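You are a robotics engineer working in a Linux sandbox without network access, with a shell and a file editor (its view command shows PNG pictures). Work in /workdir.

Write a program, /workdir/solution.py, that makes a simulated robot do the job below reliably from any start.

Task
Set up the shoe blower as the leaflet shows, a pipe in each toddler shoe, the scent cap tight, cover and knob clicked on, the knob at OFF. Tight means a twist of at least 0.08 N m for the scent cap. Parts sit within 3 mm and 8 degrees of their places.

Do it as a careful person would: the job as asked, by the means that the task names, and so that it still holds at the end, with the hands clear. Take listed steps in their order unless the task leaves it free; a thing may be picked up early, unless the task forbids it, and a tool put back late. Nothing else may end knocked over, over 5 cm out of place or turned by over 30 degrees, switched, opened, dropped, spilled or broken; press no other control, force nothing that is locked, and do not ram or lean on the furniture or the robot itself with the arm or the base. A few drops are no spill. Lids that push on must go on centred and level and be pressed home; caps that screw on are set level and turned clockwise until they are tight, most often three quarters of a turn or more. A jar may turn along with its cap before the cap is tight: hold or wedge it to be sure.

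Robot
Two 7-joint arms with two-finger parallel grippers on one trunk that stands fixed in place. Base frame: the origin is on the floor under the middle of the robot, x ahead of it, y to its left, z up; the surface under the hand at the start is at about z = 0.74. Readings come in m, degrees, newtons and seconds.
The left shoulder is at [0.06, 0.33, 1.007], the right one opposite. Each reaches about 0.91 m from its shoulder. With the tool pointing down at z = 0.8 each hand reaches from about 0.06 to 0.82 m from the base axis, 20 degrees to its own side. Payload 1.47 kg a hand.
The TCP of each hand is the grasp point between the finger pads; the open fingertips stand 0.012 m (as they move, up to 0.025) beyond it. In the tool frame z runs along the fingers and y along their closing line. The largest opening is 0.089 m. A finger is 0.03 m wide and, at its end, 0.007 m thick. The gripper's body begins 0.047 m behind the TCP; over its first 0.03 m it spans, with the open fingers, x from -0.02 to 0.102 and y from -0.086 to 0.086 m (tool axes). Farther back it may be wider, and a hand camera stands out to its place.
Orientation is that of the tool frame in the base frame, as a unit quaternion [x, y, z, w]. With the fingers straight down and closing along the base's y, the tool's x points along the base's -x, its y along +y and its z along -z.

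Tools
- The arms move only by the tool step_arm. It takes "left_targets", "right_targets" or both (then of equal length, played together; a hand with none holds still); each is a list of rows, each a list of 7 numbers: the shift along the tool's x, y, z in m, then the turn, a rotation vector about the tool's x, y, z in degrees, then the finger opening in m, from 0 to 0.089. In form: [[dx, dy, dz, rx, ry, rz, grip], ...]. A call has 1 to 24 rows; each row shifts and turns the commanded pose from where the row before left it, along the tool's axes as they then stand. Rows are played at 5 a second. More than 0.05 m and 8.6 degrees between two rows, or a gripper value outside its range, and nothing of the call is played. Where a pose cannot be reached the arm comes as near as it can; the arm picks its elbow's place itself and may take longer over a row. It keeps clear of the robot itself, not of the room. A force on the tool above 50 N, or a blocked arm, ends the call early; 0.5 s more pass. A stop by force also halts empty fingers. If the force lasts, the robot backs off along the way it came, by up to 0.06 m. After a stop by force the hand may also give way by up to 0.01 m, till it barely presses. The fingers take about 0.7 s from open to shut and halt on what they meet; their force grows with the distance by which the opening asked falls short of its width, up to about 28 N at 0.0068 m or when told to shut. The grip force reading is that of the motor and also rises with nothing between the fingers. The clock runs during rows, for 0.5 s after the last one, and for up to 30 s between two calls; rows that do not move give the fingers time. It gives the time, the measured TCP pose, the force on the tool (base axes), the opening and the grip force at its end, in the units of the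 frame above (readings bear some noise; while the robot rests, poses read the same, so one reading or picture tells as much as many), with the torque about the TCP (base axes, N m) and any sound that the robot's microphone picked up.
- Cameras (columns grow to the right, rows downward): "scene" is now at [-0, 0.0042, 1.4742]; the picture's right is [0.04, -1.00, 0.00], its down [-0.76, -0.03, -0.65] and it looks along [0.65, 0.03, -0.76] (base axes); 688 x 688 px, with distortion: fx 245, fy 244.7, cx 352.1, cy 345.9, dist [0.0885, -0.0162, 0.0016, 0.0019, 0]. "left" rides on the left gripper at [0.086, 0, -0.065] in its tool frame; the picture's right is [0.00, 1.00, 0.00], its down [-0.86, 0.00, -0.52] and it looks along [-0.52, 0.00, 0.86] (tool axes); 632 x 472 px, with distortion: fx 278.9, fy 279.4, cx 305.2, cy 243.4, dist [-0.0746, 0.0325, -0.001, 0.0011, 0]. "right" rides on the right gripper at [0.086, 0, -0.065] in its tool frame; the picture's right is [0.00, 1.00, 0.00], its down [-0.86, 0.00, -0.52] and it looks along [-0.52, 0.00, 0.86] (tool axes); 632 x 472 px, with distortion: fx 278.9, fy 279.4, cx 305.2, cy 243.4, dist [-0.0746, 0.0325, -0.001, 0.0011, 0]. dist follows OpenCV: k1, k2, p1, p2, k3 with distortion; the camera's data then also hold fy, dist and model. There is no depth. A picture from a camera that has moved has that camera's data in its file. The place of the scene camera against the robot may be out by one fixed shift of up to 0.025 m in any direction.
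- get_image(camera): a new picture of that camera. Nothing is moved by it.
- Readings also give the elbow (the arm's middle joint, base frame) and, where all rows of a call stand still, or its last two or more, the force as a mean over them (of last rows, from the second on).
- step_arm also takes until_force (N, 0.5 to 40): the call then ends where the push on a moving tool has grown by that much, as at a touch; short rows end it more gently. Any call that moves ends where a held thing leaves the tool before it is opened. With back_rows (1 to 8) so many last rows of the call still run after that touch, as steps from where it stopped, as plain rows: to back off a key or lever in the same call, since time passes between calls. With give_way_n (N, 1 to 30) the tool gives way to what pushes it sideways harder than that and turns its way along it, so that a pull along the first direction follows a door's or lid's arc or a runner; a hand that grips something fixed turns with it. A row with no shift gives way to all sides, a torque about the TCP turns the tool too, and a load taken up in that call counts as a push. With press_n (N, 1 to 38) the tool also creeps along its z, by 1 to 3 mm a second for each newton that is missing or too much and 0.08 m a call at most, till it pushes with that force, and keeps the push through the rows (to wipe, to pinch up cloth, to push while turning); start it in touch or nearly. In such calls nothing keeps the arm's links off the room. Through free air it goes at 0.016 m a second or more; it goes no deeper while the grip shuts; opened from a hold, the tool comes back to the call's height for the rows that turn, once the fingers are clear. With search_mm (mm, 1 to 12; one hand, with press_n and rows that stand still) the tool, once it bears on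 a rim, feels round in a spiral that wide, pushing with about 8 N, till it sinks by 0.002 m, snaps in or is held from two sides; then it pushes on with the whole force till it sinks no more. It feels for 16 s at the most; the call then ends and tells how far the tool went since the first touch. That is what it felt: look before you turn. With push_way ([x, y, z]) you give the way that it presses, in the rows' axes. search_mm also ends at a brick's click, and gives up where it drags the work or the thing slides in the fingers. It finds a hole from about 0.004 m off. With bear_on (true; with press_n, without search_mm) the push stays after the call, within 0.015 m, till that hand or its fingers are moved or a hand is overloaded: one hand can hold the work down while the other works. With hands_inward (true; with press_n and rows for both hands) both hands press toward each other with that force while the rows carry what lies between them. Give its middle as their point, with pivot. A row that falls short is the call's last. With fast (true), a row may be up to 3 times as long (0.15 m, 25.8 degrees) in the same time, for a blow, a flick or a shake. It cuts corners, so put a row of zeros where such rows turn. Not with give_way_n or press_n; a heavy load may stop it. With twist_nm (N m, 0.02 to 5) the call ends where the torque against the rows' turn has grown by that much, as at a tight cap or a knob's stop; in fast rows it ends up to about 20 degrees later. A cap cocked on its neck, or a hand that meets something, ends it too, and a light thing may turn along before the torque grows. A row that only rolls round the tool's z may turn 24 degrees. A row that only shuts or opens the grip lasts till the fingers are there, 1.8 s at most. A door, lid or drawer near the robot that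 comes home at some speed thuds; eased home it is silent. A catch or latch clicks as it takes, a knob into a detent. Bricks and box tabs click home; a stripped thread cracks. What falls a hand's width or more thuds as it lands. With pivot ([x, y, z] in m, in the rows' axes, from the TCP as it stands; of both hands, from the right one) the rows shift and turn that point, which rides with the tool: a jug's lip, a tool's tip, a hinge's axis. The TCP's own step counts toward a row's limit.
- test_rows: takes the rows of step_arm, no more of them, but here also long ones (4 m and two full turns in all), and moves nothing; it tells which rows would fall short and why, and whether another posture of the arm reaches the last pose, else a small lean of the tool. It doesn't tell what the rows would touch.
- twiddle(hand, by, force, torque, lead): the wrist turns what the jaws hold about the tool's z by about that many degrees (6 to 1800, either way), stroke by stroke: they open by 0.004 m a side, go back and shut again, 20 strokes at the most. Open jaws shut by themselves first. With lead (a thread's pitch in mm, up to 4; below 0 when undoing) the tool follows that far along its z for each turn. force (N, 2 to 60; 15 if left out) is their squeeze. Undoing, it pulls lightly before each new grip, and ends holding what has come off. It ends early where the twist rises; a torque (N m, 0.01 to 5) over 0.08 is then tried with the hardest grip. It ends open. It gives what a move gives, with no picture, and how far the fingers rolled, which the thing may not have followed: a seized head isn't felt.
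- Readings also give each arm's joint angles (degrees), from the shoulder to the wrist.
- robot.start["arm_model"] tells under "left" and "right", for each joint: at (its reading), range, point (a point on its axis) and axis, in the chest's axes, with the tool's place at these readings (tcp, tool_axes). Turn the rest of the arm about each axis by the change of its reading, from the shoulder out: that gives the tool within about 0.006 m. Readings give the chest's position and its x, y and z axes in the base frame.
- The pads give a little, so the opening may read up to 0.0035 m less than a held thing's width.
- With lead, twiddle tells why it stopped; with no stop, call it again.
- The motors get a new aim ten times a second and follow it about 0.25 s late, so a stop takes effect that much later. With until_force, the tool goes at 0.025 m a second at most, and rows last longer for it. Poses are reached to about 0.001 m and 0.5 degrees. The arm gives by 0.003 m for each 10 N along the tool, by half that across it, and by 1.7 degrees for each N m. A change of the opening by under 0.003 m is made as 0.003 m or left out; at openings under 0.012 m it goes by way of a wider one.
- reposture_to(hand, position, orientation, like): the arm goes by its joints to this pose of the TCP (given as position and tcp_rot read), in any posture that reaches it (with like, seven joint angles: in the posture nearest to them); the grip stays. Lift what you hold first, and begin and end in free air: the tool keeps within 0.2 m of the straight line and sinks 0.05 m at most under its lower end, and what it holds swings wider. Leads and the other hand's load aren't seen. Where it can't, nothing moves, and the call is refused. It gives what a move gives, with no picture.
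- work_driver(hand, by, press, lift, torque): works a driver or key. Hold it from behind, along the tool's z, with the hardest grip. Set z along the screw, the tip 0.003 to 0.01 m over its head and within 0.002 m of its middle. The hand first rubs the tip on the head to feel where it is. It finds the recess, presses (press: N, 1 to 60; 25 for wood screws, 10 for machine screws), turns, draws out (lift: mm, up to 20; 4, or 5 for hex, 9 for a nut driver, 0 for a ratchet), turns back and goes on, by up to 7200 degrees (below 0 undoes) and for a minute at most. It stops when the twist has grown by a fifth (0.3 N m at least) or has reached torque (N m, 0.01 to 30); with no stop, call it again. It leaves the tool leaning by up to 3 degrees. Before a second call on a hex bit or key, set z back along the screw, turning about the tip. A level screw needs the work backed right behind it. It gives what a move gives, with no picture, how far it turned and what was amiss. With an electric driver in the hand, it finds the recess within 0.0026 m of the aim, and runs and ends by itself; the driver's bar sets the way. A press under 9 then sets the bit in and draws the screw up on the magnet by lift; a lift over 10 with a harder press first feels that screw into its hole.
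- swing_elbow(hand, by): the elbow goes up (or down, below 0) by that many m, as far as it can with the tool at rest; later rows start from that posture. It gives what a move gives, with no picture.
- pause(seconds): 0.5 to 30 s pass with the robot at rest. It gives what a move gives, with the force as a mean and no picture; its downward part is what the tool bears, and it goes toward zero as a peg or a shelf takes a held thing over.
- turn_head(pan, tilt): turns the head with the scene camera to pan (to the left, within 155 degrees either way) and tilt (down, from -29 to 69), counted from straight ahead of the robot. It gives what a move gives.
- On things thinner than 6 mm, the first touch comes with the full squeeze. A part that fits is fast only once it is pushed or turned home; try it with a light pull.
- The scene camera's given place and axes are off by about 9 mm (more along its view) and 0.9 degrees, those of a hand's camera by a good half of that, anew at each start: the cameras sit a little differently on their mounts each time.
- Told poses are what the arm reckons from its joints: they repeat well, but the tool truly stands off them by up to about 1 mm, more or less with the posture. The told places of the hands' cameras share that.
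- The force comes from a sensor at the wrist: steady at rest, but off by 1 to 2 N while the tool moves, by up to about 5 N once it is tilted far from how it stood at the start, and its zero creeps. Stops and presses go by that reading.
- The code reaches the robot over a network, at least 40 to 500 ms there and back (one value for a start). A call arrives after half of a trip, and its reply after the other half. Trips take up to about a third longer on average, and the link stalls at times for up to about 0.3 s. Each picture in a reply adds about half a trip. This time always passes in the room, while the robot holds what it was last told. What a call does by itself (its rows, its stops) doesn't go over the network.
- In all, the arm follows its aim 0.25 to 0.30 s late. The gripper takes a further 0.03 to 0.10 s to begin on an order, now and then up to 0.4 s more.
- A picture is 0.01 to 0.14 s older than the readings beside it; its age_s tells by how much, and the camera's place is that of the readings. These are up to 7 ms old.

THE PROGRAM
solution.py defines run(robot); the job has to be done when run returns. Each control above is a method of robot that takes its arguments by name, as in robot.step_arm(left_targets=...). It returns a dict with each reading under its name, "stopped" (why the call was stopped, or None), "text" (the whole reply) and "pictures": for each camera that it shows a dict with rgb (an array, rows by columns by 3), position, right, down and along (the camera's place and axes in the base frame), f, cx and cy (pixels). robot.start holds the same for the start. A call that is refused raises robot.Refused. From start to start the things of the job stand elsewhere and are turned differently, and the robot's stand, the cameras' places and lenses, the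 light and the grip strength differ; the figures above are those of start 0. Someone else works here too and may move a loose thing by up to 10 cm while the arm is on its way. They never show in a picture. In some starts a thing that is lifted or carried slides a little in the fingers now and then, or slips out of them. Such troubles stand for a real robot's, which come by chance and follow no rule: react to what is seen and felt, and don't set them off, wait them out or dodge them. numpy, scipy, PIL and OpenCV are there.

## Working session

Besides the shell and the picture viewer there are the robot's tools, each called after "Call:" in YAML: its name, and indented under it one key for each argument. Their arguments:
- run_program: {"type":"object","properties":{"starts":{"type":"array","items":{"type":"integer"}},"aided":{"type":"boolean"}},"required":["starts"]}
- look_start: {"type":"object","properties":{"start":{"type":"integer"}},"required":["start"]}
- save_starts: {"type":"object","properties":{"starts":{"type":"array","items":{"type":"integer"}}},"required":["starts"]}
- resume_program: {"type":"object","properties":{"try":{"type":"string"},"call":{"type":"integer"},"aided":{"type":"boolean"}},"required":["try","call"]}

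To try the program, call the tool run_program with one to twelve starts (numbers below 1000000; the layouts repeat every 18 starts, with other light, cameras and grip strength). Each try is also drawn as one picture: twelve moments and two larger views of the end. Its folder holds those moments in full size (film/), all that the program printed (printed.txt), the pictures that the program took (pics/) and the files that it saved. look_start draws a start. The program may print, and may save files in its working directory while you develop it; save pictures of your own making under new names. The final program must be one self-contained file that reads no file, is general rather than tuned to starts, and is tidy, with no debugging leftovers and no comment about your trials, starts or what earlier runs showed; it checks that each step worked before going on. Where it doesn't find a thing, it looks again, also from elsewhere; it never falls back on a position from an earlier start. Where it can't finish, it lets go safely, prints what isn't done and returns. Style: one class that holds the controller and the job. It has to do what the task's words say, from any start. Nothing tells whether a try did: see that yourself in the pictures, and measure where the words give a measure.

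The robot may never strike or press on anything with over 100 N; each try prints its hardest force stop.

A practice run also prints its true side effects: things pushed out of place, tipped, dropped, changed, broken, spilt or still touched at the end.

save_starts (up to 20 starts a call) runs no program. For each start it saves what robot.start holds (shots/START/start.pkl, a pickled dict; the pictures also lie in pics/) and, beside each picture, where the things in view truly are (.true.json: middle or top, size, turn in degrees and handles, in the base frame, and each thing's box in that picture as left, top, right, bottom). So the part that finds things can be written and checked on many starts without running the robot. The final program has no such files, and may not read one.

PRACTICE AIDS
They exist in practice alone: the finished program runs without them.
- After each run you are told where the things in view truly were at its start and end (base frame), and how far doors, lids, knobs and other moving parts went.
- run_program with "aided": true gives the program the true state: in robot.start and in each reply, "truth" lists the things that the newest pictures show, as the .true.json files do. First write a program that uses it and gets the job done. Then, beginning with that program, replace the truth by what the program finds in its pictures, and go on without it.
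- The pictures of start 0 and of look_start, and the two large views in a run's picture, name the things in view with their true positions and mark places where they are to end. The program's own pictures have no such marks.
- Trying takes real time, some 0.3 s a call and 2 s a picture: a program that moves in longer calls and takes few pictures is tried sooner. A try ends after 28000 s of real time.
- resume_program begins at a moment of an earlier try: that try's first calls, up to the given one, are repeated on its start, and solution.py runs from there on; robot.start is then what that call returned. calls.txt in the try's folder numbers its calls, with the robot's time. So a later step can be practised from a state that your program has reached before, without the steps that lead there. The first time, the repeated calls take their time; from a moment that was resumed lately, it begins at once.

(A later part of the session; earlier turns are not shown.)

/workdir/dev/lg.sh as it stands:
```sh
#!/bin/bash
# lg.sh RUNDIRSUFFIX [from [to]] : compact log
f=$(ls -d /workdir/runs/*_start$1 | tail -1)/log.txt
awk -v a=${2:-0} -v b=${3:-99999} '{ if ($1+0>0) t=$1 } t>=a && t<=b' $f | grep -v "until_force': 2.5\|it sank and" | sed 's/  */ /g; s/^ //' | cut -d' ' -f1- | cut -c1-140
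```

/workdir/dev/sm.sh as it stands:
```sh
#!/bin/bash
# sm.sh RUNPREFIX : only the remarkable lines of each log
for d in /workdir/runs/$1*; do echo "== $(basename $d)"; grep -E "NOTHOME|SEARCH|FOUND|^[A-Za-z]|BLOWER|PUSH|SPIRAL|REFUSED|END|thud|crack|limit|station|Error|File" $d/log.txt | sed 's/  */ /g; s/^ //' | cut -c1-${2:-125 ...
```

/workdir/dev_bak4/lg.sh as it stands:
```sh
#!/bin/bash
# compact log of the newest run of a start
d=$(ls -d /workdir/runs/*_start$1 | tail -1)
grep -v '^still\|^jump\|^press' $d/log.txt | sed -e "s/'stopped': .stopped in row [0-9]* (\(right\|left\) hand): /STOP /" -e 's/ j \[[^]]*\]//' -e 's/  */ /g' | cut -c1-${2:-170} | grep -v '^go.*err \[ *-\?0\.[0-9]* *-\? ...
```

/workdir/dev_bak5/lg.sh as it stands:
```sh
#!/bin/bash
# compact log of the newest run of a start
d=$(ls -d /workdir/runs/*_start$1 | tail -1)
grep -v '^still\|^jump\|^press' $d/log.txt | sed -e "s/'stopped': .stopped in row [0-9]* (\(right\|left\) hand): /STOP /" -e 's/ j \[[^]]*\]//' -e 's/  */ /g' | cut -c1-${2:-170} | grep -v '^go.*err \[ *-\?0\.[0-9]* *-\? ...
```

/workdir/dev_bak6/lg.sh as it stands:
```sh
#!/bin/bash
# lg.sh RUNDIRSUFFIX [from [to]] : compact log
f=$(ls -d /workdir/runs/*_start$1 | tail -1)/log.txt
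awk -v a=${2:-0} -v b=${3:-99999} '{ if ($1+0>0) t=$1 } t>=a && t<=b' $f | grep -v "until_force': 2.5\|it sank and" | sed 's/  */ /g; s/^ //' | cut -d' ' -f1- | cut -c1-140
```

Call:
run_program:
  starts: [49,36,43,47,50,51]
  aided: true

```text
start 49: the program ran to its end; ended at 2351 s after 1453 calls; force stops 0; side effects: none; picture: runs/019_start49/film.png
truly, at the start (base frame, m): riser tube middle [0.603, -0.155, 0.773], turned -90.0 degrees; air pipe middle [0.742, -0.116, 0.77], turned -59.0 degrees; riser tube middle [0.603, -0.213, 0.773], turned -90.0 degrees; air pipe middle [0.709, -0.213, 0.789], turned -90.0 degrees; riser tube middle [0.603, -0.271, 0.773], turned -90.0 degrees; air pipe middle [0.709, -0.271, 0.789], turned -90.0 degrees; riser tube middle [0.603, -0.329, 0.773], turned -90.0 degrees; air pipe middle [0.668, -0.354, 0.757], turned 68.0 degrees; air filter middle [0.543, -0.292, 0.77], turned -90.0 degrees; scent cartridge middle [0.517, -0.156, 0.769], turned -167.0 degrees; red toddler shoe middle [0.447, 0.455, 0.778], turned -106.0 degrees; red toddler shoe middle [0.665, 0.47, 0.778], turned -93.0 degrees; blue toddler shoe middle [0.576, 0.48, 0.778], turned -94.0 degrees; blue toddler shoe middle [0.8, 0.484, 0.778], turned 8.0 degrees; filter cover middle [0.36, -0.284, 0.754], turned -19.0 degrees; scent cap middle [0.451, -0.18, 0.763], turned 64.0 degrees
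truly, at the end (base frame, m): riser tube middle [0.66, 0.269, 0.811], turned -27.0 degrees; air pipe middle [0.618, 0.064, 0.824], turned -90.0 degrees; riser tube middle [0.66, 0.173, 0.811], turned -98.0 degrees; air pipe middle [0.618, 0.173, 0.824], turned -90.0 degrees; riser tube middle [0.661, -0.032, 0.811], turned -8.0 degrees; air pipe middle [0.618, 0.268, 0.824], turned -88.0 degrees; riser tube middle [0.66, 0.064, 0.811], turned -145.0 degrees; air pipe middle [0.618, -0.031, 0.825], turned -91.0 degrees; red toddler shoe middle [0.539, 0.268, 0.776], turned 180.0 degrees; red toddler shoe middle [0.538, 0.174, 0.776], turned 180.0 degrees; blue toddler shoe middle [0.538, -0.032, 0.776], turned 180.0 degrees; blue toddler shoe middle [0.54, 0.063, 0.776], turned -180.0 degrees; filter cover middle [0.724, 0.243, 0.819], turned -90.0 degrees; scent cap middle [0.724, 0.098, 0.816], turned 3.0 degrees; timer knob middle [0.724, -0.022, 0.796], turned -93.0 degrees; folded grey shorts middle [0.374, -0.678, 0.764], turned -89.0 degrees

start 36: the program ran to its end; ended at 498 s after 264 calls; force stops 0; side effects: none; picture: runs/019_start36/film.png
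truly, at the start (base frame, m): riser tube middle [0.653, -0.205, 0.773], turned -90.0 degrees; air pipe middle [0.759, -0.205, 0.789], turned -90.0 degrees; riser tube middle [0.653, -0.263, 0.773], turned -90.0 degrees; air pipe middle [0.759, -0.263, 0.789], turned -90.0 degrees; riser tube middle [0.653, -0.321, 0.773], turned -90.0 degrees; air pipe middle [0.759, -0.321, 0.789], turned -90.0 degrees; riser tube middle [0.653, -0.379, 0.773], turned -90.0 degrees; air pipe middle [0.722, -0.451, 0.756], turned 90.0 degrees; air filter middle [0.593, -0.342, 0.77], turned -90.0 degrees; scent cartridge middle [0.59, -0.205, 0.769], turned -90.0 degrees; red toddler shoe middle [0.546, 0.399, 0.778], turned -78.0 degrees; red toddler shoe middle [0.724, 0.423, 0.778], turned -84.0 degrees; blue toddler shoe middle [0.634, 0.418, 0.778], turned -85.0 degrees; blue toddler shoe middle [0.828, 0.419, 0.778], turned -79.0 degrees; filter cover middle [0.53, -0.342, 0.762], turned -90.0 degrees; scent cap middle [0.488, -0.173, 0.759], turned -176.0 degrees
truly, at the end (base frame, m): riser tube middle [0.653, -0.205, 0.773], turned -90.0 degrees; air pipe middle [0.759, -0.205, 0.789], turned -90.0 degrees; riser tube middle [0.653, -0.263, 0.773], turned -90.0 degrees; air pipe middle [0.759, -0.263, 0.789], turned -90.0 degrees; riser tube middle [0.653, -0.321, 0.773], turned -90.0 degrees; air pipe middle [0.759, -0.321, 0.789], turned -90.0 degrees; riser tube middle [0.653, -0.379, 0.773], turned -90.0 degrees; air pipe middle [0.722, -0.451, 0.756], turned 90.0 degrees; air filter middle [0.394, -0.023, 0.747], turned 168.0 degrees; scent cartridge middle [0.775, 0.048, 0.806], turned -28.0 degrees; red toddler shoe middle [0.546, 0.399, 0.778], turned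 -78.0 degrees; red toddler shoe middle [0.724, 0.423, 0.778], turned -84.0 degrees; blue toddler shoe middle [0.634, 0.418, 0.778], turned -85.0 degrees; blue toddler shoe middle [0.828, 0.419, 0.778], turned -79.0 degrees; filter cover middle [0.53, -0.342, 0.762], turned -90.0 degrees; scent cap middle [0.488, -0.173, 0.759], turned -176.0 degrees

start 43: the program ran to its end; ended at 1623 s after 1243 calls; force stops 0; side effects: none; picture: runs/019_start43/film.png
truly, at the start (base frame, m): riser tube middle [0.593, -0.155, 0.773], turned 127.0 degrees; air pipe middle [0.769, -0.134, 0.771], turned 94.0 degrees; riser tube middle [0.603, -0.213, 0.773], turned -90.0 degrees; air pipe middle [0.709, -0.213, 0.789], turned -90.0 degrees; riser tube middle [0.603, -0.271, 0.773], turned -90.0 degrees; air pipe middle [0.709, -0.271, 0.789], turned -90.0 degrees; riser tube middle [0.584, -0.318, 0.773], turned -166.0 degrees; air pipe middle [0.762, -0.327, 0.771], turned 107.0 degrees; air filter middle [0.543, -0.292, 0.77], turned -90.0 degrees; scent cartridge middle [0.51, -0.105, 0.755], turned -128.0 degrees; red toddler shoe middle [0.464, 0.428, 0.778], turned -85.0 degrees; red toddler shoe middle [0.672, 0.495, 0.778], turned -93.0 degrees; blue toddler shoe middle [0.585, 0.46, 0.778], turned -93.0 degrees; blue toddler shoe middle [0.79, 0.422, 0.778], turned -129.0 degrees; filter cover middle [0.48, -0.292, 0.762], turned -90.0 degrees; scent cap middle [0.441, -0.196, 0.761], turned -58.0 degrees
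truly, at the end (base frame, m): riser tube middle [0.661, 0.268, 0.811], turned 101.0 degrees; air pipe middle [0.619, -0.032, 0.824], turned -90.0 degrees; riser tube middle [0.661, 0.173, 0.811], turned -83.0 degrees; air pipe middle [0.619, 0.174, 0.824], turned -90.0 degrees; riser tube middle [0.661, -0.032, 0.811], turned -62.0 degrees; air pipe middle [0.619, 0.269, 0.824], turned -91.0 degrees; riser tube middle [0.661, 0.063, 0.811], turned 140.0 degrees; air pipe middle [0.619, 0.063, 0.824], turned -89.0 degrees; red toddler shoe middle [0.539, 0.268, 0.776], turned -180.0 degrees; red toddler shoe middle [0.539, 0.174, 0.776], turned -180.0 degrees; blue toddler shoe middle [0.54, -0.032, 0.776], turned 180.0 degrees; blue toddler shoe middle [0.538, 0.062, 0.776], turned -178.0 degrees; filter cover middle [0.724, 0.243, 0.819], turned -90.0 degrees; scent cap middle [0.724, 0.098, 0.816], turned -66.0 degrees; timer knob middle [0.724, -0.022, 0.796], turned -90.0 degrees; folded grey shorts middle [0.374, -0.678, 0.764], turned -89.0 degrees

start 47: the program ran to its end; ended at 1427 s after 1160 calls; force stops 0; side effects: none; picture: runs/019_start47/film.png
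truly, at the start (base frame, m): riser tube middle [0.653, -0.205, 0.773], turned -90.0 degrees; air pipe middle [0.759, -0.205, 0.789], turned -90.0 degrees; riser tube middle [0.653, -0.263, 0.773], turned -90.0 degrees; air pipe middle [0.759, -0.263, 0.789], turned -90.0 degrees; riser tube middle [0.653, -0.33, 0.773], turned 107.0 degrees; air pipe middle [0.759, -0.321, 0.789], turned -90.0 degrees; riser tube middle [0.653, -0.379, 0.773], turned -90.0 degrees; air pipe middle [0.804, -0.394, 0.767], turned 130.0 degrees; air filter middle [0.593, -0.342, 0.77], turned -90.0 degrees; scent cartridge middle [0.57, -0.178, 0.769], turned 18.0 degrees; red toddler shoe middle [0.519, 0.386, 0.778], turned 134.0 degrees; red toddler shoe middle [0.731, 0.426, 0.778], turned -90.0 degrees; blue toddler shoe middle [0.641, 0.431, 0.778], turned -91.0 degrees; blue toddler shoe middle [0.821, 0.436, 0.778], turned -83.0 degrees; filter cover middle [0.53, -0.342, 0.762], turned -90.0 degrees; scent cap middle [0.483, -0.221, 0.759], turned 122.0 degrees
truly, at the end (base frame, m): riser tube middle [0.711, 0.218, 0.811], turned -127.0 degrees; air pipe middle [0.669, 0.012, 0.824], turned -89.0 degrees; riser tube middle [0.711, -0.082, 0.811], turned -75.0 degrees; air pipe middle [0.669, 0.123, 0.825], turned -90.0 degrees; riser tube middle [0.711, 0.013, 0.811], turned 120.0 degrees; air pipe middle [0.669, 0.219, 0.824], turned -91.0 degrees; riser tube middle [0.711, 0.123, 0.811], turned -139.0 degrees; air pipe middle [0.669, -0.083, 0.825], turned -89.0 degrees; red toddler shoe middle [0.589, 0.218, 0.776], turned -180.0 degrees; red toddler shoe middle [0.588, 0.124, 0.776], turned 179.0 degrees; blue toddler shoe middle [0.59, -0.082, 0.776], turned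 180.0 degrees; blue toddler shoe middle [0.589, 0.011, 0.776], turned -179.0 degrees; filter cover middle [0.774, 0.193, 0.819], turned -90.0 degrees; scent cap middle [0.774, 0.048, 0.816], turned 63.0 degrees; timer knob middle [0.774, -0.072, 0.798], turned -89.0 degrees; folded grey shorts middle [0.424, -0.728, 0.764], turned -89.0 degrees

start 50: the program ran to its end; ended at 1911 s after 1356 calls; force stops 0; side effects: none; picture: runs/019_start50/film.png
truly, at the start (base frame, m): riser tube middle [0.603, -0.205, 0.773], turned -90.0 degrees; air pipe middle [0.709, -0.205, 0.789], turned -90.0 degrees; riser tube middle [0.603, -0.263, 0.773], turned -90.0 degrees; air pipe middle [0.709, -0.263, 0.789], turned -90.0 degrees; riser tube middle [0.603, -0.321, 0.773], turned -90.0 degrees; air pipe middle [0.709, -0.321, 0.789], turned -90.0 degrees; riser tube middle [0.603, -0.379, 0.773], turned -90.0 degrees; air pipe middle [0.776, -0.405, 0.753], turned 77.0 degrees; air filter middle [0.543, -0.342, 0.77], turned -90.0 degrees; scent cartridge middle [0.514, -0.153, 0.756], turned 128.0 degrees; red toddler shoe middle [0.458, 0.414, 0.778], turned 10.0 degrees; red toddler shoe middle [0.675, 0.402, 0.778], turned -92.0 degrees; blue toddler shoe middle [0.585, 0.41, 0.778], turned -93.0 degrees; blue toddler shoe middle [0.798, 0.422, 0.778], turned -3.0 degrees; filter cover middle [0.352, -0.35, 0.754], turned -140.0 degrees; scent cap middle [0.455, -0.204, 0.763], turned 82.0 degrees
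truly, at the end (base frame, m): riser tube middle [0.661, 0.218, 0.811], turned -137.0 degrees; air pipe middle [0.619, 0.013, 0.825], turned -89.0 degrees; riser tube middle [0.661, -0.082, 0.811], turned 108.0 degrees; air pipe middle [0.619, 0.123, 0.824], turned -89.0 degrees; riser tube middle [0.661, 0.013, 0.811], turned -72.0 degrees; air pipe middle [0.619, 0.218, 0.825], turned -89.0 degrees; riser tube middle [0.661, 0.123, 0.811], turned -143.0 degrees; air pipe middle [0.619, -0.081, 0.825], turned -91.0 degrees; red toddler shoe middle [0.538, 0.218, 0.776], turned 180.0 degrees; red toddler shoe middle [0.537, 0.123, 0.776], turned -180.0 degrees; blue toddler shoe middle [0.538, -0.082, 0.776], turned -180.0 degrees; blue toddler shoe middle [0.539, 0.013, 0.776], turned 180.0 degrees; filter cover middle [0.724, 0.193, 0.819], turned -90.0 degrees; scent cap middle [0.724, 0.048, 0.816], turned -21.0 degrees; timer knob middle [0.724, -0.072, 0.796], turned -95.0 degrees; draining board middle [0.63, 0.406, 0.744], turned -90.0 degrees

start 51: the program ran to its end; ended at 1901 s after 1325 calls; force stops 0; side effects: none; picture: runs/019_start51/film.png
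truly, at the start (base frame, m): riser tube middle [0.603, -0.205, 0.773], turned -90.0 degrees; air pipe middle [0.709, -0.205, 0.789], turned -90.0 degrees; riser tube middle [0.603, -0.263, 0.773], turned -90.0 degrees; air pipe middle [0.709, -0.263, 0.789], turned -90.0 degrees; riser tube middle [0.603, -0.321, 0.773], turned -90.0 degrees; air pipe middle [0.709, -0.321, 0.789], turned -90.0 degrees; riser tube middle [0.509, -0.384, 0.773], turned 76.0 degrees; air pipe middle [0.747, -0.453, 0.754], turned 37.0 degrees; air filter middle [0.563, -0.362, 0.77], turned -90.0 degrees; scent cartridge middle [0.54, -0.205, 0.769], turned -90.0 degrees; red toddler shoe middle [0.495, 0.402, 0.778], turned -86.0 degrees; red toddler shoe middle [0.675, 0.402, 0.778], turned -92.0 degrees; blue toddler shoe middle [0.585, 0.41, 0.778], turned -93.0 degrees; blue toddler shoe middle [0.799, 0.475, 0.778], turned -145.0 degrees; filter cover middle [0.44, -0.321, 0.761], turned 115.0 degrees; scent cap middle [0.483, -0.222, 0.763], turned -156.0 degrees
truly, at the end (base frame, m): riser tube middle [0.661, 0.218, 0.811], turned -128.0 degrees; air pipe middle [0.619, 0.013, 0.824], turned -90.0 degrees; riser tube middle [0.661, 0.013, 0.811], turned -60.0 degrees; air pipe middle [0.619, 0.122, 0.824], turned -89.0 degrees; riser tube middle [0.661, -0.082, 0.811], turned -42.0 degrees; air pipe middle [0.619, 0.22, 0.824], turned -92.0 degrees; riser tube middle [0.661, 0.123, 0.811], turned -6.0 degrees; air pipe middle [0.619, -0.082, 0.825], turned -90.0 degrees; red toddler shoe middle [0.54, 0.219, 0.776], turned -180.0 degrees; red toddler shoe middle [0.539, 0.124, 0.776], turned -180.0 degrees; blue toddler shoe middle [0.538, -0.081, 0.776], turned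 -180.0 degrees; blue toddler shoe middle [0.539, 0.013, 0.776], turned -179.0 degrees; filter cover middle [0.724, 0.193, 0.819], turned 90.0 degrees; scent cap middle [0.724, 0.048, 0.816], turned 138.0 degrees; timer knob middle [0.724, -0.072, 0.796], turned -85.0 degrees; draining board middle [0.63, 0.406, 0.744], turned -90.0 degrees
```

```bash
cd /workdir
dev/sm.sh 019 110 | grep -v "station\|^[0-9]* [0-9]* FOUND" | head -150
```

```text
== 019_start36
232 132 NOTHOME filter 411.8 -45.0 59.3
232 132 NOTHOME filter 411.8 -45.0 59.3
263 153 ! repo {} the held thing left the tool; the commanded p thud
filter: it slipped out of the fingers
265 154 SEARCH filter (-301.9 -66.3 152.8)
279 163 NOTHOME filter 437.0 -60.6 113.3
filter: no grasp brings it to its place
279 163 SEARCH filter (-317.7 -91.5 6.8)
299 172 NOTHOME filter 437.0 -60.6 113.3
filter: no grasp brings it to its place
299 172 SEARCH filter (-317.8 -91.5 6.8)
319 181 NOTHOME filter 436.9 -60.6 113.3
filter: no grasp brings it to its place
319 181 SEARCH filter (-317.6 -91.4 6.8)
339 190 NOTHOME filter 437.2 -60.6 113.3
filter: no grasp brings it to its place
339 190 SEARCH filter (-317.8 -91.8 6.8)
360 200 NOTHOME filter 437.3 -60.6 113.3
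filter: no grasp brings it to its place
360 200 SEARCH filter (-317.9 -91.8 6.8)
379 209 NOTHOME filter 437.5 -60.6 113.4
filter: no grasp brings it to its place
379 209 SEARCH filter (-318.0 -92.1 6.8)
398 218 NOTHOME filter 437.3 -60.6 113.3
filter: no grasp brings it to its place
398 218 SEARCH filter (-317.7 -92.1 6.8)
415 227 NOTHOME filter 437.4 -60.6 113.4
filter: no grasp brings it to its place
415 227 SEARCH filter (-317.9 -92.0 6.8)
434 236 NOTHOME filter 437.6 -60.6 113.3
filter: no grasp brings it to its place
434 236 SEARCH filter (-318.1 -92.0 6.8)
452 245 NOTHOME filter 437.5 -60.6 113.3
filter: no grasp brings it to its place
452 245 SEARCH filter (-318.0 -92.1 6.8)
471 254 NOTHOME filter 437.5 -60.6 113.3
filter: no grasp brings it to its place
471 254 SEARCH filter (-318.0 -92.1 6.8)
490 263 NOTHOME filter 437.4 -60.6 113.3
filter: no grasp brings it to its place
Stopped: the filter didn't get to its place
Not done: filter, knob, cap, cover, riser, riser, riser, riser, red shoe, blue shoe, red shoe, blue shoe, pipe
497 264 END cpu 90 mem 325
== 019_start43
128 71 NOTHOME cartridge 374.8 -45.3 0.0
128 71 NOTHOME cartridge 374.8 -45.3 0.0
185 110 SPIRAL [[-0.0008, -0.0003, -0.0089]]
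351 242 NOTHOME knob 0.5 1.5 1.5
351 242 PUSH knob
394 266 NOTHOME knob 0.4 1.3 4.5
394 266 NOTHOME knob 0.4 1.3 4.5
458 317 NOTHOME knob 0.6 1.3 0.0
458 317 PUSH knob
497 341 NOTHOME knob 0.1 1.4 1.5
497 341 PUSH knob
611 422 NOTHOME cap 0.2 5.5 0.0
1502 1154 NOTHOME pipe 19.3 8.5 90.9
1502 1154 NOTHOME pipe 19.3 8.5 90.9
The shoe blower is set up.
1622 1243 END cpu 93 mem 322
== 019_start47
44 26 SEARCH pipe (88.5 -330.6 80.0)
251 168 NOTHOME filter 409.0 -45.0 60.3
251 168 NOTHOME filter 409.0 -45.0 60.3
433 318 SPIRAL [[-0.0006, 0.0011, -0.0046]]
449 331 NOTHOME cap 0.1 5.6 0.0
cover: it isn't where it was
594 434 SEARCH cover (-181.4 -410.3 22.5)
612 446 NOTHOME cover 510.5 -57.0 0.5
1047 836 NOTHOME red shoe 2.3 0.0 2.0
1047 836 NOTHOME red shoe 2.3 0.0 2.0
The shoe blower is set up.
1426 1160 END cpu 97 mem 316
== 019_start49
318 181 SPIRAL [[-0.0012, 0.0007, 0.0]]
348 198 NOTHOME knob 0.7 0.8 1.5
348 198 PUSH knob
397 222 NOTHOME knob 0.4 1.6 4.5
397 222 NOTHOME knob 0.4 1.6 4.5
455 261 SPIRAL [[-0.0018, -0.0017, -0.0096]]
485 278 NOTHOME knob 0.7 1.5 1.5
485 278 PUSH knob
530 302 NOTHOME knob 0.3 1.7 3.0
530 302 NOTHOME knob 0.3 1.7 3.0
610 356 NOTHOME knob 0.5 1.3 0.0
610 356 PUSH knob
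660 381 NOTHOME knob 0.6 1.6 3.0
660 381 NOTHOME knob 0.6 1.6 3.0
719 418 SPIRAL [[-0.0013, 0.0006, 0.0001]]
749 435 NOTHOME knob 0.7 0.9 1.5
749 435 PUSH knob
797 459 NOTHOME knob 0.3 1.7 6.0
797 459 NOTHOME knob 0.3 1.7 6.0
850 495 SPIRAL [[-0.0021, -0.0007, -0.0095]]
880 512 NOTHOME knob 0.6 1.5 4.5
880 512 PUSH knob
1012 589 NOTHOME cap 0.2 5.5 0.1
riser: the arm doesn't get there
1315 768 NOTHOME riser 402.4 -45.0 0.0
1448 853 SPIRAL [[-0.0003, -0.0008, 0.0]]
2206 1361 NOTHOME pipe 4.8 -1.8 45.4
2206 1361 NOTHOME pipe 4.8 -1.8 45.4
The shoe blower is set up.
2351 1453 END cpu 101 mem 319
== 019_start50
139 63 SPIRAL [[-0.0007, -0.0004, -0.0099]]
225 130 NOTHOME filter 410.6 -45.0 30.1
225 130 NOTHOME filter 410.6 -45.0 30.1
302 186 NOTHOME filter 1.3 2.1 4.5
302 186 PUSH filter
424 269 NOTHOME knob 0.5 1.5 0.0
424 269 PUSH knob
460 291 NOTHOME knob 0.5 1.8 6.0
460 291 NOTHOME knob 0.5 1.8 6.0
507 329 SPIRAL [[-0.0019, -0.0011, -0.0095]]
cap: it isn't where it was
552 360 SEARCH cap (-207.7 -272.4 23.0)
571 371 NOTHOME cap 368.7 -53.0 0.0
636 419 NOTHOME cap 0.1 5.6 0.0
834 553 NOTHOME cover 410.2 -65.0 89.9
834 553 NOTHOME cover 410.2 -65.0 89.9
1169 792 SPIRAL [[-0.0001, 0.0, 0.0]]
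1247 852 NOTHOME red shoe 4.1 0.0 0.2
1247 852 NOTHOME red shoe 4.1 0.0 0.2
1713 1210 NOTHOME pipe 368.1 -108.0 157.1
1713 1210 NOTHOME pipe 368.1 -108.0 157.1
1782 1266 NOTHOME pipe 6.6 1.2 46.1
1782 1266 NOTHOME pipe 6.6 1.2 46.1
The shoe blower is set up.
1911 1356 END cpu 98 mem 322
== 019_start51
142 66 SPIRAL [[0.0004, -0.0015, -0.0073]]
171 84 NOTHOME cartridge 0.7 0.3 5.8
171 84 NOTHOME cartridge 0.7 0.3 5.8
255 138 NOTHOME cartridge 6.1 18.4 26.3
255 138 NOTHOME cartridge 6.1 18.4 26.3
387 239 NOTHOME filter 411.1 -45.0 28.9
387 239 NOTHOME filter 411.1 -45.0 28.9
544 345 NOTHOME knob 0.5 1.5 0.0
544 345 PUSH knob
584 369 NOTHOME knob 0.5 1.9 0.0
584 369 PUSH knob
706 448 NOTHOME cap 0.1 5.5 0.1
riser: it isn't where it was
1142 753 SEARCH riser (-60.3 -389.7 33.0)
1158 763 NOTHOME riser 246.5 -37.0 0.0
red shoe: it slipped out of the fingers
1368 924 SEARCH red shoe (-103.2 54.0 146.3)
1382 933 NOTHOME red shoe 21.1 0.0 0.7
```

```bash
cd /workdir && dev/lg.sh 47 310 385; awk '$2>=352 && $2<=385' runs/019_start47/moves.txt | cut -c1-150 | grep -v anchor | head -24
```

```text
315 221 fit exam p41 0.49 g0 (-0.6 -0.1 -0.0) 0.8 T(-0.0 0.0 -1.0) t0/0
315 221 HOME filter 0.4 -0.4 0.7
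315 221 PLAN knob R 5.3 w31 (-118.5 -330.1 17.7) l19>55 h-124 -> seat (62.2 -139.9 55.4) l19>30 h-149 cpu0
324 229 fit pick p42 0.39 g0 (0.0 -0.6 -0.0) 0.0 T?
328 234 fit pick p43 0.45 g0 (-0.2 0.2 -0.0) 0.0 T?
343 248 fit held p45 0.13 g0 (0.3 0.3 0.6) (0.0 -0.1 0.0) T?
347 253 fit held p46 0.12 g0 (-0.2 -0.2 -0.1) (0.0 -0.1 0.0) T?
360 263 ! step {'press_n': 29} snap
362 264 ! step {'press_n': np.float64(8.8)} pop
367 267 put (-2.5 0.9 -3.3) 4.6
376 274 fit exam p48 0.49 g0 (0.0 0.4 3.5) 5.4 T?
376 274 HOME knob 0.5 1.4 1.5
376 274 PLAN cap L 3.3 w40 (-228.6 -289.2 18.8) l11>-103 h32 -> seat (62.0 -19.9 82.0) l19>-29 h150 cpu0
257 352 step r {'until_force': 2.5} (58.5 -142.0 79.5) F (0.1 0.3 0.3) M [-0.01, 0.01, -0.01] w31.5  the force on the tool changed by as much as w 
258 354 step r {'press_n': 3} (58.5 -141.9 79.5) F (-1.2 -0.3 2.8) M [-0.01, 0.04, -0.01] w31.5   
259 356 step r {'press_n': 7} (58.3 -141.9 79.4) F (-1.4 -0.7 6.7) M [-0.01, 0.07, -0.01] w31.5   
260 357 step r {'press_n': 12} (58.1 -142.0 79.3) F (-0.7 0.0 10.7) M [0.02, 0.0, -0.01] w31.5   
261 359 step r {'press_n': 18} (57.7 -142.1 79.3) F (-0.5 -0.4 17.2) M [0.05, -0.05, -0.01] w31.5   
262 361 step r {'press_n': 24} (57.8 -142.1 77.4) F (-0.6 -0.2 22.2) M [0.09, -0.1, 0.0] w31.5   
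263 363 step r {'press_n': 29} (57.6 -142.1 73.8) F (0.3 -0.7 26.1) M [0.28, 0.0, -0.27] w31.1   snap
264 364 step r {'press_n': np.float64(8.8)} (56.2 -141.3 75.2) F (-0.3 1.0 11.6) M [0.14, 0.05, 0.01] w31.1   pop
265 366 step r {'press_n': np.float64(3.966666666666667)} (56.3 -141.2 75.5) F (0.1 0.8 4.9) M [0.09, 0.0, 0.0] w31.1   
266 367 step r  (56.1 -141.3 75.5) F (0.2 1.0 4.2) M [0.09, -0.03, -0.01] w31.1   
267 368 step r  (56.1 -141.1 75.6) F (0.6 0.6 3.3) M [0.05, -0.05, -0.02] w31.1   
268 369 step r  (56.4 -142.7 74.3) F (1.5 0.0 2.7) M [0.04, -0.01, -0.03] w43.0   
269 370 step r  (29.6 -150.8 137.3) F (0.1 0.2 0.1) M [0.0, -0.01, -0.02] w43.0   
272 375 repo r  (28.9 -168.5 152.3) F (0.2 -0.2 -0.2) M [0.04, 0.02, 0.01] w43.0 [15, 45, 4, 68, 3, 54, 156]  
275 381 repo r  (-333.2 -488.5 290.4) F (0.1 0.0 0.0) M [0.03, 0.01, -0.01] w43.0 [3, -30, -15, 134, -8, 76, -8]  
276 384 repo l  (-226.2 -271.9 130.7) F (0.2 0.1 0.0) M [-0.03, 0.03, -0.03] w88.9 [33, 45, 24, 74, -8, 57, -93]  
```

```bash
cd /workdir && dev/lg.sh 43 290 545 | grep -v "fit pick"; awk '$2>=325 && $2<=392' runs/019_start43/moves.txt | cut -c1-150 | grep -v anchor | grep "press\|until"
```

```text
314 216 fit held p33 0.27 g0 (0.2 1.0 0.7) (0.1 -0.0 0.1) T?
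320 221 fit held p34 0.26 g0 (-0.2 0.2 0.1) (0.1 0.1 0.1) T?
342 235 put (-1.9 0.4 -5.2) 1.8
351 242 fit exam p36 0.51 g0 (1.3 0.2 6.6) 2.0 T?
351 242 NOTHOME knob 0.5 1.5 1.5
351 242 PUSH knob
378 256 ! step {'press_n': 38} the arm was blocked; the commanded pose is no 
394 266 fit exam p38 0.37 g0 (0.1 -0.2 -0.2) 3.0 T?
394 266 NOTHOME knob 0.4 1.3 4.5
394 266 NOTHOME knob 0.4 1.3 4.5
394 266 PLAN knob R 5.4 w31 (61.7 -140.0 56.7) l20>49 h-130 -> seat (62.1 -140.0 55.4) l19>45 h-134 cpu0
423 291 fit held p42 0.19 g0 (-0.2 -0.3 0.3) (0.0 0.1 0.1) T?
428 296 fit held p43 0.14 g0 (-0.1 -0.1 -0.6) (0.0 -0.2 0.0) T?
449 310 put (-1.7 -0.9 -4.4) 1.1
458 317 fit exam p45 0.44 g0 (0.7 0.4 5.2) 1.1 T?
458 317 NOTHOME knob 0.6 1.3 0.0
458 317 PUSH knob
482 331 ! step {'press_n': 38} the arm was blocked; the commanded pose is no 
497 341 fit exam p47 0.38 g0 (0.4 0.2 0.1) 1.5 T?
497 341 NOTHOME knob 0.1 1.4 1.5
497 341 PUSH knob
522 356 ! step {'press_n': 38} the arm was blocked; the commanded pose is no 
525 357 ! step {'press_n': 30} snap
545 371 fit exam p49 0.37 g0 (-0.1 -0.1 -1.3) 1.5 T?
545 371 HOME knob 0.2 0.1 0.0
545 371 PLAN cap L 3.2 w40 (-220.5 -313.8 19.9) l10>-10 h-167 -> seat (62.0 -20.0 82.0) l10>0 h0 cpu0
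225 326 step l {'until_force': 2.5} (59.2 -137.4 79.9) F (-0.1 2.2 0.4) M [-0.3, -0.01, -0.08] w32.0  the force on the tool changed by as much as w 
226 327 step l {'press_n': 3} (59.2 -137.6 79.8) F (-1.2 2.5 2.7) M [-0.29, -0.02, -0.08] w32.0   
227 329 step l {'press_n': 7} (59.1 -137.6 79.7) F (-1.3 2.6 6.1) M [-0.27, 0.04, -0.08] w32.0   
228 331 step l {'press_n': 12} (58.8 -137.5 79.6) F (0.1 2.2 11.5) M [-0.3, 0.01, -0.08] w32.0   
229 333 step l {'press_n': 18} (58.7 -137.5 79.5) F (-2.0 3.2 17.2) M [-0.32, 0.01, -0.08] w32.0   
230 335 step l {'press_n': 24} (58.3 -137.3 79.2) F (-0.7 2.2 23.5) M [-0.41, -0.03, -0.09] w32.0   
231 337 step l {'press_n': 29} (57.5 -136.8 73.1) F (0.9 1.6 24.8) M [-0.53, 0.35, -0.09] w32.0   
232 338 step l {'press_n': np.float64(8.4)} (57.6 -137.1 73.2) F (0.3 2.1 11.3) M [-0.42, 0.24, -0.09] w32.0   
233 340 step l {'press_n': np.float64(3.9000000000000004)} (57.5 -137.2 73.4) F (0.0 1.6 4.9) M [-0.37, 0.1, -0.07] w32.0   
249 368 step r {'until_force': 2.5} (58.3 -143.3 94.2) F (0.2 0.3 0.6) M [-0.07, 0.02, 0.01] w0.0  the force on the tool changed by as much as w 
250 369 step r {'press_n': 7} (58.2 -143.7 93.8) F (-1.3 -0.3 6.6) M [-0.15, 0.1, 0.0] w0.0   
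251 371 step r {'press_n': 12} (58.0 -144.2 93.4) F (-2.6 -1.1 11.6) M [-0.21, 0.13, 0.0] w0.0   
252 373 step r {'press_n': 18} (57.2 -144.3 93.3) F (0.7 1.0 16.1) M [-0.15, 0.11, 0.0] w0.0   
253 375 step r {'press_n': 24} (57.6 -144.1 93.1) F (1.3 1.8 22.7) M [-0.19, 0.14, 0.02] w0.0   
254 377 step r {'press_n': 29} (57.9 -144.1 92.8) F (2.3 1.5 27.2) M [-0.22, 0.14, 0.04] w0.0   
255 379 step r {'press_n': 33} (58.1 -143.7 92.6) F (1.2 1.1 32.8) M [-0.22, 0.15, 0.02] w0.0   
256 383 step r {'press_n': 38} (59.5 -143.4 93.2) F (-2.6 -0.9 4.9) M [-0.11, 0.14, 0.01] w0.0  the arm was blocked; the commanded pose is no 
```

```bash
cd /workdir && for a in "43 354 362" "49 210 216" "49 524 534" "51 356 363" "51 381 388" "50 280 285" "50 329 340"; do set -- $a; echo "-- $1"; awk -v a=$2 -v b=$3 '$1>=a && $1<=b' runs/019_start$1/moves.txt | cut -c1-140 | grep -v anchor | sed "s/np.float64//; s/'press_n': //"; done
```

```text
-- 43
354 520 step r {29} (57.0 -144.4 92.5) F (0.8 1.5 27.9) M [-0.21, 0.12, -0.01] w0.0   
355 522 step r {33} (57.2 -144.1 92.6) F (2.5 2.8 31.7) M [-0.24, 0.07, -0.01] w0.0   
356 526 step r {38} (57.6 -143.6 92.9) F (-3.0 -0.9 5.1) M [-0.17, 0.06, 0.0] w0.0  the arm was blocked; the commanded pose is no
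357 528 step r {30} (56.4 -145.0 90.9) F (-1.2 0.0 24.7) M [-0.21, 0.19, 0.0] w0.0   snap
358 530 step r  (56.4 -145.0 90.8) F (-10.3 -4.3 39.5) M [-0.39, 0.5, 0.01] w0.0   
359 532 step r {(13.133333333333333)} (55.0 -145.2 91.3) F (2.6 2.2 14.5) M [-0.09, -0.02, 0.0] w0.0   
360 534 step r {(4.8)} (54.6 -145.4 91.4) F (1.7 1.9 5.3) M [-0.09, -0.03, 0.0] w0.0   
361 534 step r  (54.3 -145.5 91.2) F (2.1 1.9 4.5) M [-0.08, -0.04, 0.0] w0.0   
362 535 step r  (54.3 -145.5 91.2) F (1.2 1.0 4.0) M [-0.11, -0.04, 0.0] w0.0   
-- 49
210 378 step r {29} (57.8 -145.0 92.4) F (1.0 0.1 27.7) M [-0.08, 0.14, 0.02] w0.0   
211 380 step r {33} (58.3 -144.8 92.2) F (2.0 1.4 32.1) M [-0.06, 0.07, 0.02] w0.0   
212 384 step r {38} (59.0 -144.3 93.2) F (-2.7 -1.9 4.7) M [0.0, 0.05, 0.02] w0.0  the arm was blocked; the commanded pose is no 
213 385 step r  (58.8 -144.4 93.3) F (-0.7 -0.7 2.4) M [0.02, -0.01, 0.02] w0.0   
214 386 step r  (57.4 -144.5 132.0) F (-0.1 -0.4 -0.1) M [0.07, -0.02, 0.02] w0.0   
215 388 step r  (58.4 -144.3 132.2) F (0.0 -0.5 0.0) M [0.08, 0.0, 0.02] w44.3   
-- 49
524 906 step r {29} (57.4 -143.6 92.2) F (0.0 0.2 28.4) M [-0.07, 0.07, 0.01] w0.0   
525 908 step r {33} (57.8 -143.1 92.0) F (2.5 0.4 31.8) M [-0.01, 0.08, 0.01] w0.0   
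526 912 step r {38} (60.1 -142.0 91.0) F (-1.1 -1.1 1.7) M [0.09, -0.03, 0.02] w0.0  the arm was blocked; the commanded pose is n
527 917 step r {38} (61.2 -141.0 91.7) F (-0.8 -0.1 3.1) M [0.07, 0.02, 0.01] w0.0  the arm was blocked; the commanded pose is no
528 918 step r  (61.3 -140.9 91.8) F (-0.7 0.2 2.9) M [0.14, -0.08, 0.01] w0.0   
529 919 step r  (61.2 -141.1 91.8) F (-0.6 0.9 2.4) M [0.17, -0.1, -0.01] w0.0   
530 920 step r  (61.0 -141.4 91.7) F (-0.7 -0.3 1.2) M [0.14, -0.09, 0.0] w0.0   
531 922 step r  (61.0 -141.2 131.0) F (-0.5 -0.8 -0.4) M [0.12, -0.09, 0.01] w0.0   
532 923 step r  (61.0 -141.3 131.0) F (-0.5 -0.7 -0.4) M [0.12, -0.1, 0.01] w44.0   
-- 51
356 565 step r {29} (59.4 -145.2 92.0) F (1.6 0.5 27.9) M [-0.1, 0.22, 0.01] w0.0   
357 567 step r {33} (59.7 -144.8 91.8) F (1.7 0.9 32.3) M [-0.15, 0.26, 0.02] w0.0   
358 571 step r {38} (61.3 -144.8 92.9) F (-1.4 -1.5 3.9) M [0.03, 0.15, 0.02] w0.0  the arm was blocked; the commanded pose is no
359 572 step r  (60.8 -144.8 92.9) F (0.4 -1.3 3.2) M [0.04, 0.13, 0.03] w0.0   
360 574 step r  (60.8 -144.8 92.9) F (0.3 -1.0 2.1) M [0.05, 0.11, 0.02] w0.0   
361 575 step r  (59.8 -144.8 131.9) F (0.5 -0.7 -0.2) M [0.08, 0.08, 0.02] w0.0   
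362 576 step r  (59.9 -144.9 131.9) F (0.6 -0.9 0.0) M [0.12, 0.09, 0.02] w44.6   
-- 51
381 607 step r {24} (59.8 -145.6 92.2) F (2.0 0.7 23.4) M [-0.06, 0.12, -0.01] w0.0   
382 609 step r {29} (59.7 -145.3 91.8) F (0.6 -0.2 28.7) M [-0.06, 0.17, 0.02] w0.0   
383 611 step r {33} (59.9 -145.0 91.6) F (0.6 0.3 32.4) M [-0.11, 0.22, 0.03] w0.0   
384 615 step r {38} (61.3 -144.6 92.9) F (0.4 -0.7 1.9) M [0.05, 0.06, 0.01] w0.0  the arm was blocked; the commanded pose is no 
385 617 step r {30} (61.5 -145.8 89.9) F (-0.6 -1.8 25.4) M [-0.07, 0.25, 0.08] w0.0   snap
386 619 step r  (61.5 -145.8 89.8) F (-10.4 -5.3 41.1) M [-0.26, 0.57, 0.06] w0.0   
387 621 step r {(13.766666666666667)} (60.8 -145.8 90.6) F (3.6 1.0 15.0) M [0.06, 0.12, 0.0] w0.0   
388 623 step r {(5.066666666666666)} (60.6 -145.1 91.2) F (1.9 0.2 6.2) M [0.08, 0.06, 0.01] w0.0   
-- 50
280 443 step r {29} (59.1 -146.1 92.4) F (1.6 2.4 28.3) M [-0.34, 0.06, -0.02] w0.0   
281 445 step r {33} (59.4 -145.7 92.2) F (1.7 3.3 31.7) M [-0.35, 0.06, 0.0] w0.0   
282 449 step r {38} (61.4 -145.6 93.7) F (0.8 1.4 1.0) M [-0.21, 0.09, 0.01] w0.0  the arm was blocked; the commanded pose is no 
283 450 step r  (60.6 -144.5 130.8) F (0.2 1.3 -0.6) M [-0.21, 0.03, 0.0] w0.0   
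284 452 step r  (60.6 -144.5 130.6) F (-0.2 1.2 -0.6) M [-0.18, -0.03, 0.0] w43.9   
-- 50
329 507 step r {8, 'search_mm': 2} (59.0 -142.4 79.2) F (0.0 1.4 0.0) M [-0.19, -0.01, -0.03] w31.7  it sank and bears again, or 
330 509 step r {4} (59.0 -142.2 79.1) F (-0.1 2.0 3.5) M [-0.19, 0.01, -0.04] w31.7   
331 511 step r {7} (58.8 -142.3 79.1) F (0.2 1.6 6.8) M [-0.2, 0.02, -0.03] w31.7   
332 513 step r {12} (58.8 -142.1 79.0) F (-1.0 1.0 11.0) M [-0.18, -0.02, -0.05] w31.7   
333 515 step r {18} (58.6 -142.2 78.9) F (-0.9 1.2 16.6) M [-0.09, -0.02, -0.03] w31.7   
334 517 step r {24} (58.2 -142.5 78.7) F (-1.6 1.2 23.6) M [-0.06, -0.06, -0.03] w31.7   
335 519 step r {29} (58.0 -142.5 74.3) F (-2.0 0.4 28.0) M [0.04, 0.21, 0.0] w32.0   snap
336 521 step r {(9.666666666666666)} (58.0 -142.5 74.3) F (1.0 1.8 11.7) M [-0.06, 0.18, 0.0] w31.7   
337 523 step r {(4.233333333333333)} (58.0 -142.5 74.3) F (0.9 1.1 5.6) M [0.04, 0.21, 0.02] w31.7   
338 524 step r  (58.0 -142.4 74.3) F (-1.2 0.6 4.7) M [-0.01, 0.1, 0.01] w31.7   
339 525 step r  (58.0 -142.5 74.4) F (4.1 3.5 1.7) M [0.05, 0.12, -0.06] w31.7   
340 526 step r  (57.9 -142.5 74.0) F (0.0 1.3 -1.1) M [-0.15, -0.03, -0.02] w42.8   
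```

```bash
cd /workdir && for d in runs/012_start4 runs/012_start5; do echo "== $d"; grep -v "^ *$" $d/log.txt | sed 's/  */ /g' | cut -c1-130 | awk '/^yaw/{y=$2; getline; print "yaw",y,$0; next} {print}' | tail -32; done
```

```text
== runs/012_start4
 [0.7156, 0.024, 0.8195] F [-0.5, -0.6, 8.9] M [0.14, 0.02, 0.02] w 0.0316 
press 15 {'give_way_n': 1} 32.4
 [0.7155, 0.0239, 0.8192] F [-2.0, -0.9, 14.9] M [0.11, -0.02, 0.0] w 0.0316 
press 20 {'give_way_n': 1} 34.4
 [0.7152, 0.0235, 0.8185] F [0.7, 0.3, 18.3] M [0.27, 0.01, -0.03] w 0.0316 {'heard': 'snap'}
press 25 {'give_way_n': 1} 36.3
 [0.7149, 0.0234, 0.8184] F [1.4, 0.6, 23.8] M [0.23, -0.1, -0.01] w 0.0316 
press 30 {'give_way_n': 1} 38.2
 [0.7148, 0.0233, 0.8183] F [-0.2, -0.7, 29.3] M [0.23, -0.16, -0.01] w 0.0316 
 shot R02
press 2 {'give_way_n': 1} 41.6
 [0.7154, 0.0236, 0.8187] F [2.4, 1.4, 3.8] M [0.21, -0.07, 0.0] w 0.0316 
yaw 20.6  [0.7148, 0.024, 0.819] F [1.3, 0.2, 4.7] M [0.36, 0.07, 0.08] w 0.0313 
yaw 15.5  [0.7142, 0.0248, 0.8191] F [-0.4, -0.2, 5.7] M [0.13, -0.04, 0.07] w 0.0313 
yaw 10.4  [0.714, 0.0258, 0.8191] F [-0.5, -0.6, 4.8] M [0.24, 0.02, 0.06] w 0.0313 
yaw 6.6  [0.7138, 0.0262, 0.8191] F [-0.2, -0.7, 1.5] M [0.11, -0.07, -0.05] w 0.0308 {'stopped': 'stopped in row 1 (right hand): the torq
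yaw 4.3  [0.7136, 0.0267, 0.8192] F [-0.3, 0.1, 0.5] M [0.02, 0.01, -0.04] w 0.0308 {'stopped': 'stopped in row 1 (right hand): the torque
yaw 2.2  [0.7133, 0.0271, 0.8193] F [-0.2, -0.3, 0.7] M [0.02, -0.04, -0.04] w 0.0308 {'stopped': 'stopped in row 1 (right hand): the torq
yaw 0.5  [0.7133, 0.0274, 0.8193] F [-0.4, 0.5, 0.3] M [0.03, -0.03, -0.02] w 0.0308 {'stopped': 'stopped in row 1 (right hand): the torqu
yaw -1.5  [0.7133, 0.0279, 0.8193] F [-0.4, 0.1, 0.7] M [0.01, -0.03, -0.07] w 0.0308 {'stopped': 'stopped in row 1 (right hand): the torqu
yaw -3.0  [0.7132, 0.0281, 0.8193] F [-0.5, -0.8, 0.4] M [0.02, -0.01, -0.03] w 0.0308 {'stopped': 'stopped in row 1 (right hand): the torq
yaw -5.2  [0.7131, 0.0284, 0.8194] F [-0.9, -0.6, 0.7] M [0.04, 0.0, -0.06] w 0.0308 {'stopped': 'stopped in row 1 (right hand): the torque
 shot R03
yaw -2.5  [0.7131, 0.028, 0.8196] F [-0.1, -0.3, 0.7] M [-0.02, -0.01, 0.04] w 0.0308 {'stopped': 'stopped in row 1 (right hand): the torqu
yaw -0.2  [0.713, 0.0276, 0.8197] F [-0.7, -0.9, 0.4] M [0.03, -0.02, 0.04] w 0.0308 {'stopped': 'stopped in row 1 (right hand): the torque
yaw 1.4  [0.7129, 0.0272, 0.8194] F [-0.2, -0.4, 0.6] M [-0.03, -0.01, 0.01] w 0.0308 {'stopped': 'stopped in row 1 (right hand): the torq
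yaw 3.7  [0.7129, 0.0267, 0.8194] F [0.1, -0.9, 0.1] M [-0.01, 0.01, 0.03] w 0.0308 {'stopped': 'stopped in row 1 (right hand): the torque
yaw 5.5  [0.7129, 0.0266, 0.8197] F [-0.7, -0.9, 0.7] M [0.01, -0.02, 0.05] w 0.0308 {'stopped': 'stopped in row 1 (right hand): the torqu
still right t61.5 [0.7129 0.0266 0.8197] err [-1.5 0.1 -2.8] 0.1 F [-0.2, 0.0, 0.2] w 0.0505 j [ 12 57 30 68 -45 48 -132] 
go right t62.8 [0.7114 0.0267 0.8769] err [ 0.6 -0.5 1. ] 0.2 F [-0.2, -0.1, 0.4] w 0.0505 j [ 12 52 32 66 -42 54 -135] 
 shot R04
UNREACHABLE right [0.7223 0.0274 0.8711]
== runs/012_start5
press 15 {'give_way_n': 1} 32.1
 [0.7125, -0.0416, 0.8241] F [-2.7, -2.1, 12.0] M [0.17, -0.08, 0.04] w 0.0304 
press 20 {'give_way_n': 1} 34.0
 [0.7115, -0.0423, 0.8217] F [-2.1, -1.3, 18.3] M [0.06, -0.1, -0.01] w 0.0304 
press 25 {'give_way_n': 1} 35.9
 [0.7112, -0.0422, 0.8215] F [-0.6, -0.1, 24.5] M [-0.06, -0.2, 0.0] w 0.0304 
press 30 {'give_way_n': 1} 37.7
 [0.711, -0.0423, 0.8214] F [0.1, 0.7, 28.5] M [-0.09, -0.28, -0.01] w 0.0304 
 shot R02
press 2 {'give_way_n': 1} 40.9
 [0.7079, -0.0433, 0.8212] F [1.8, 0.6, 4.2] M [0.05, -0.16, 0.05] w 0.0304 
yaw 25.1  [0.7075, -0.0448, 0.8216] F [-3.3, -0.8, 5.0] M [-0.01, -0.07, -0.02] w 0.0304 
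yaw 30.1  [0.7097, -0.0466, 0.8213] F [-3.5, -1.2, 5.2] M [-0.03, -0.01, -0.04] w 0.0304 
yaw 35.0  [0.7126, -0.0484, 0.8211] F [-4.0, -2.2, 5.7] M [0.05, -0.04, 0.0] w 0.0304 
yaw 40.2  [0.7149, -0.0491, 0.821] F [-3.9, -1.8, 5.6] M [-0.02, -0.04, -0.03] w 0.0304 
yaw 45.2  [0.7174, -0.0501, 0.821] F [-3.9, -2.0, 6.4] M [0.05, 0.09, 0.06] w 0.0304 
yaw 50.1  [0.7197, -0.0505, 0.8208] F [-2.0, -1.1, 5.7] M [0.0, 0.07, 0.0] w 0.0304 
yaw 55.2  [0.7221, -0.0517, 0.821] F [-3.6, -2.4, 5.9] M [0.01, -0.06, -0.03] w 0.0304 
yaw 60.1  [0.725, -0.052, 0.8207] F [-3.0, -2.8, 6.0] M [0.1, 0.04, 0.03] w 0.0304 
yaw 65.0  [0.7279, -0.0513, 0.8208] F [-1.5, -2.2, 6.1] M [0.13, 0.06, 0.03] w 0.0304 
yaw 70.1  [0.7304, -0.0513, 0.8207] F [-2.4, -2.8, 6.1] M [0.05, 0.02, 0.03] w 0.0304 
 shot R03
yaw 65.2  [0.7296, -0.051, 0.8207] F [2.8, -0.2, 3.9] M [0.09, -0.01, 0.0] w 0.0304 
yaw 60.3  [0.7276, -0.0519, 0.8208] F [2.0, -1.2, 4.7] M [0.08, -0.1, -0.01] w 0.0304 
yaw 55.2  [0.7246, -0.0519, 0.8211] F [2.6, -1.2, 3.9] M [0.13, -0.1, -0.04] w 0.0304 
yaw 50.1  [0.7226, -0.0526, 0.8209] F [2.3, -1.5, 4.8] M [0.09, -0.09, -0.02] w 0.0304 
yaw 45.0  [0.7195, -0.0525, 0.8209] F [1.5, -2.1, 5.0] M [0.11, -0.08, -0.02] w 0.0304 
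yaw 40.2  [0.7169, -0.0521, 0.8208] F [2.2, -1.8, 5.0] M [0.08, -0.13, -0.05] w 0.0304 
still right t58.2 [ 0.7169 -0.0521 0.8208] err [0. 0. 0.1] 0.2 F [-0.3, -0.2, -0.1] w 0.0505 j [ 30 45 -11 84 25 34 145] 
go right t59.4 [ 0.7169 -0.0521 0.8809] err [-2. 1.4 -4.1] 0.4 F [-0.2, 0.0, 0.1] w 0.0505 j [ 32 40 -13 82 23 40 148] 
 shot R04
UNREACHABLE right [ 0.7223 -0.0226 0.8711]
```

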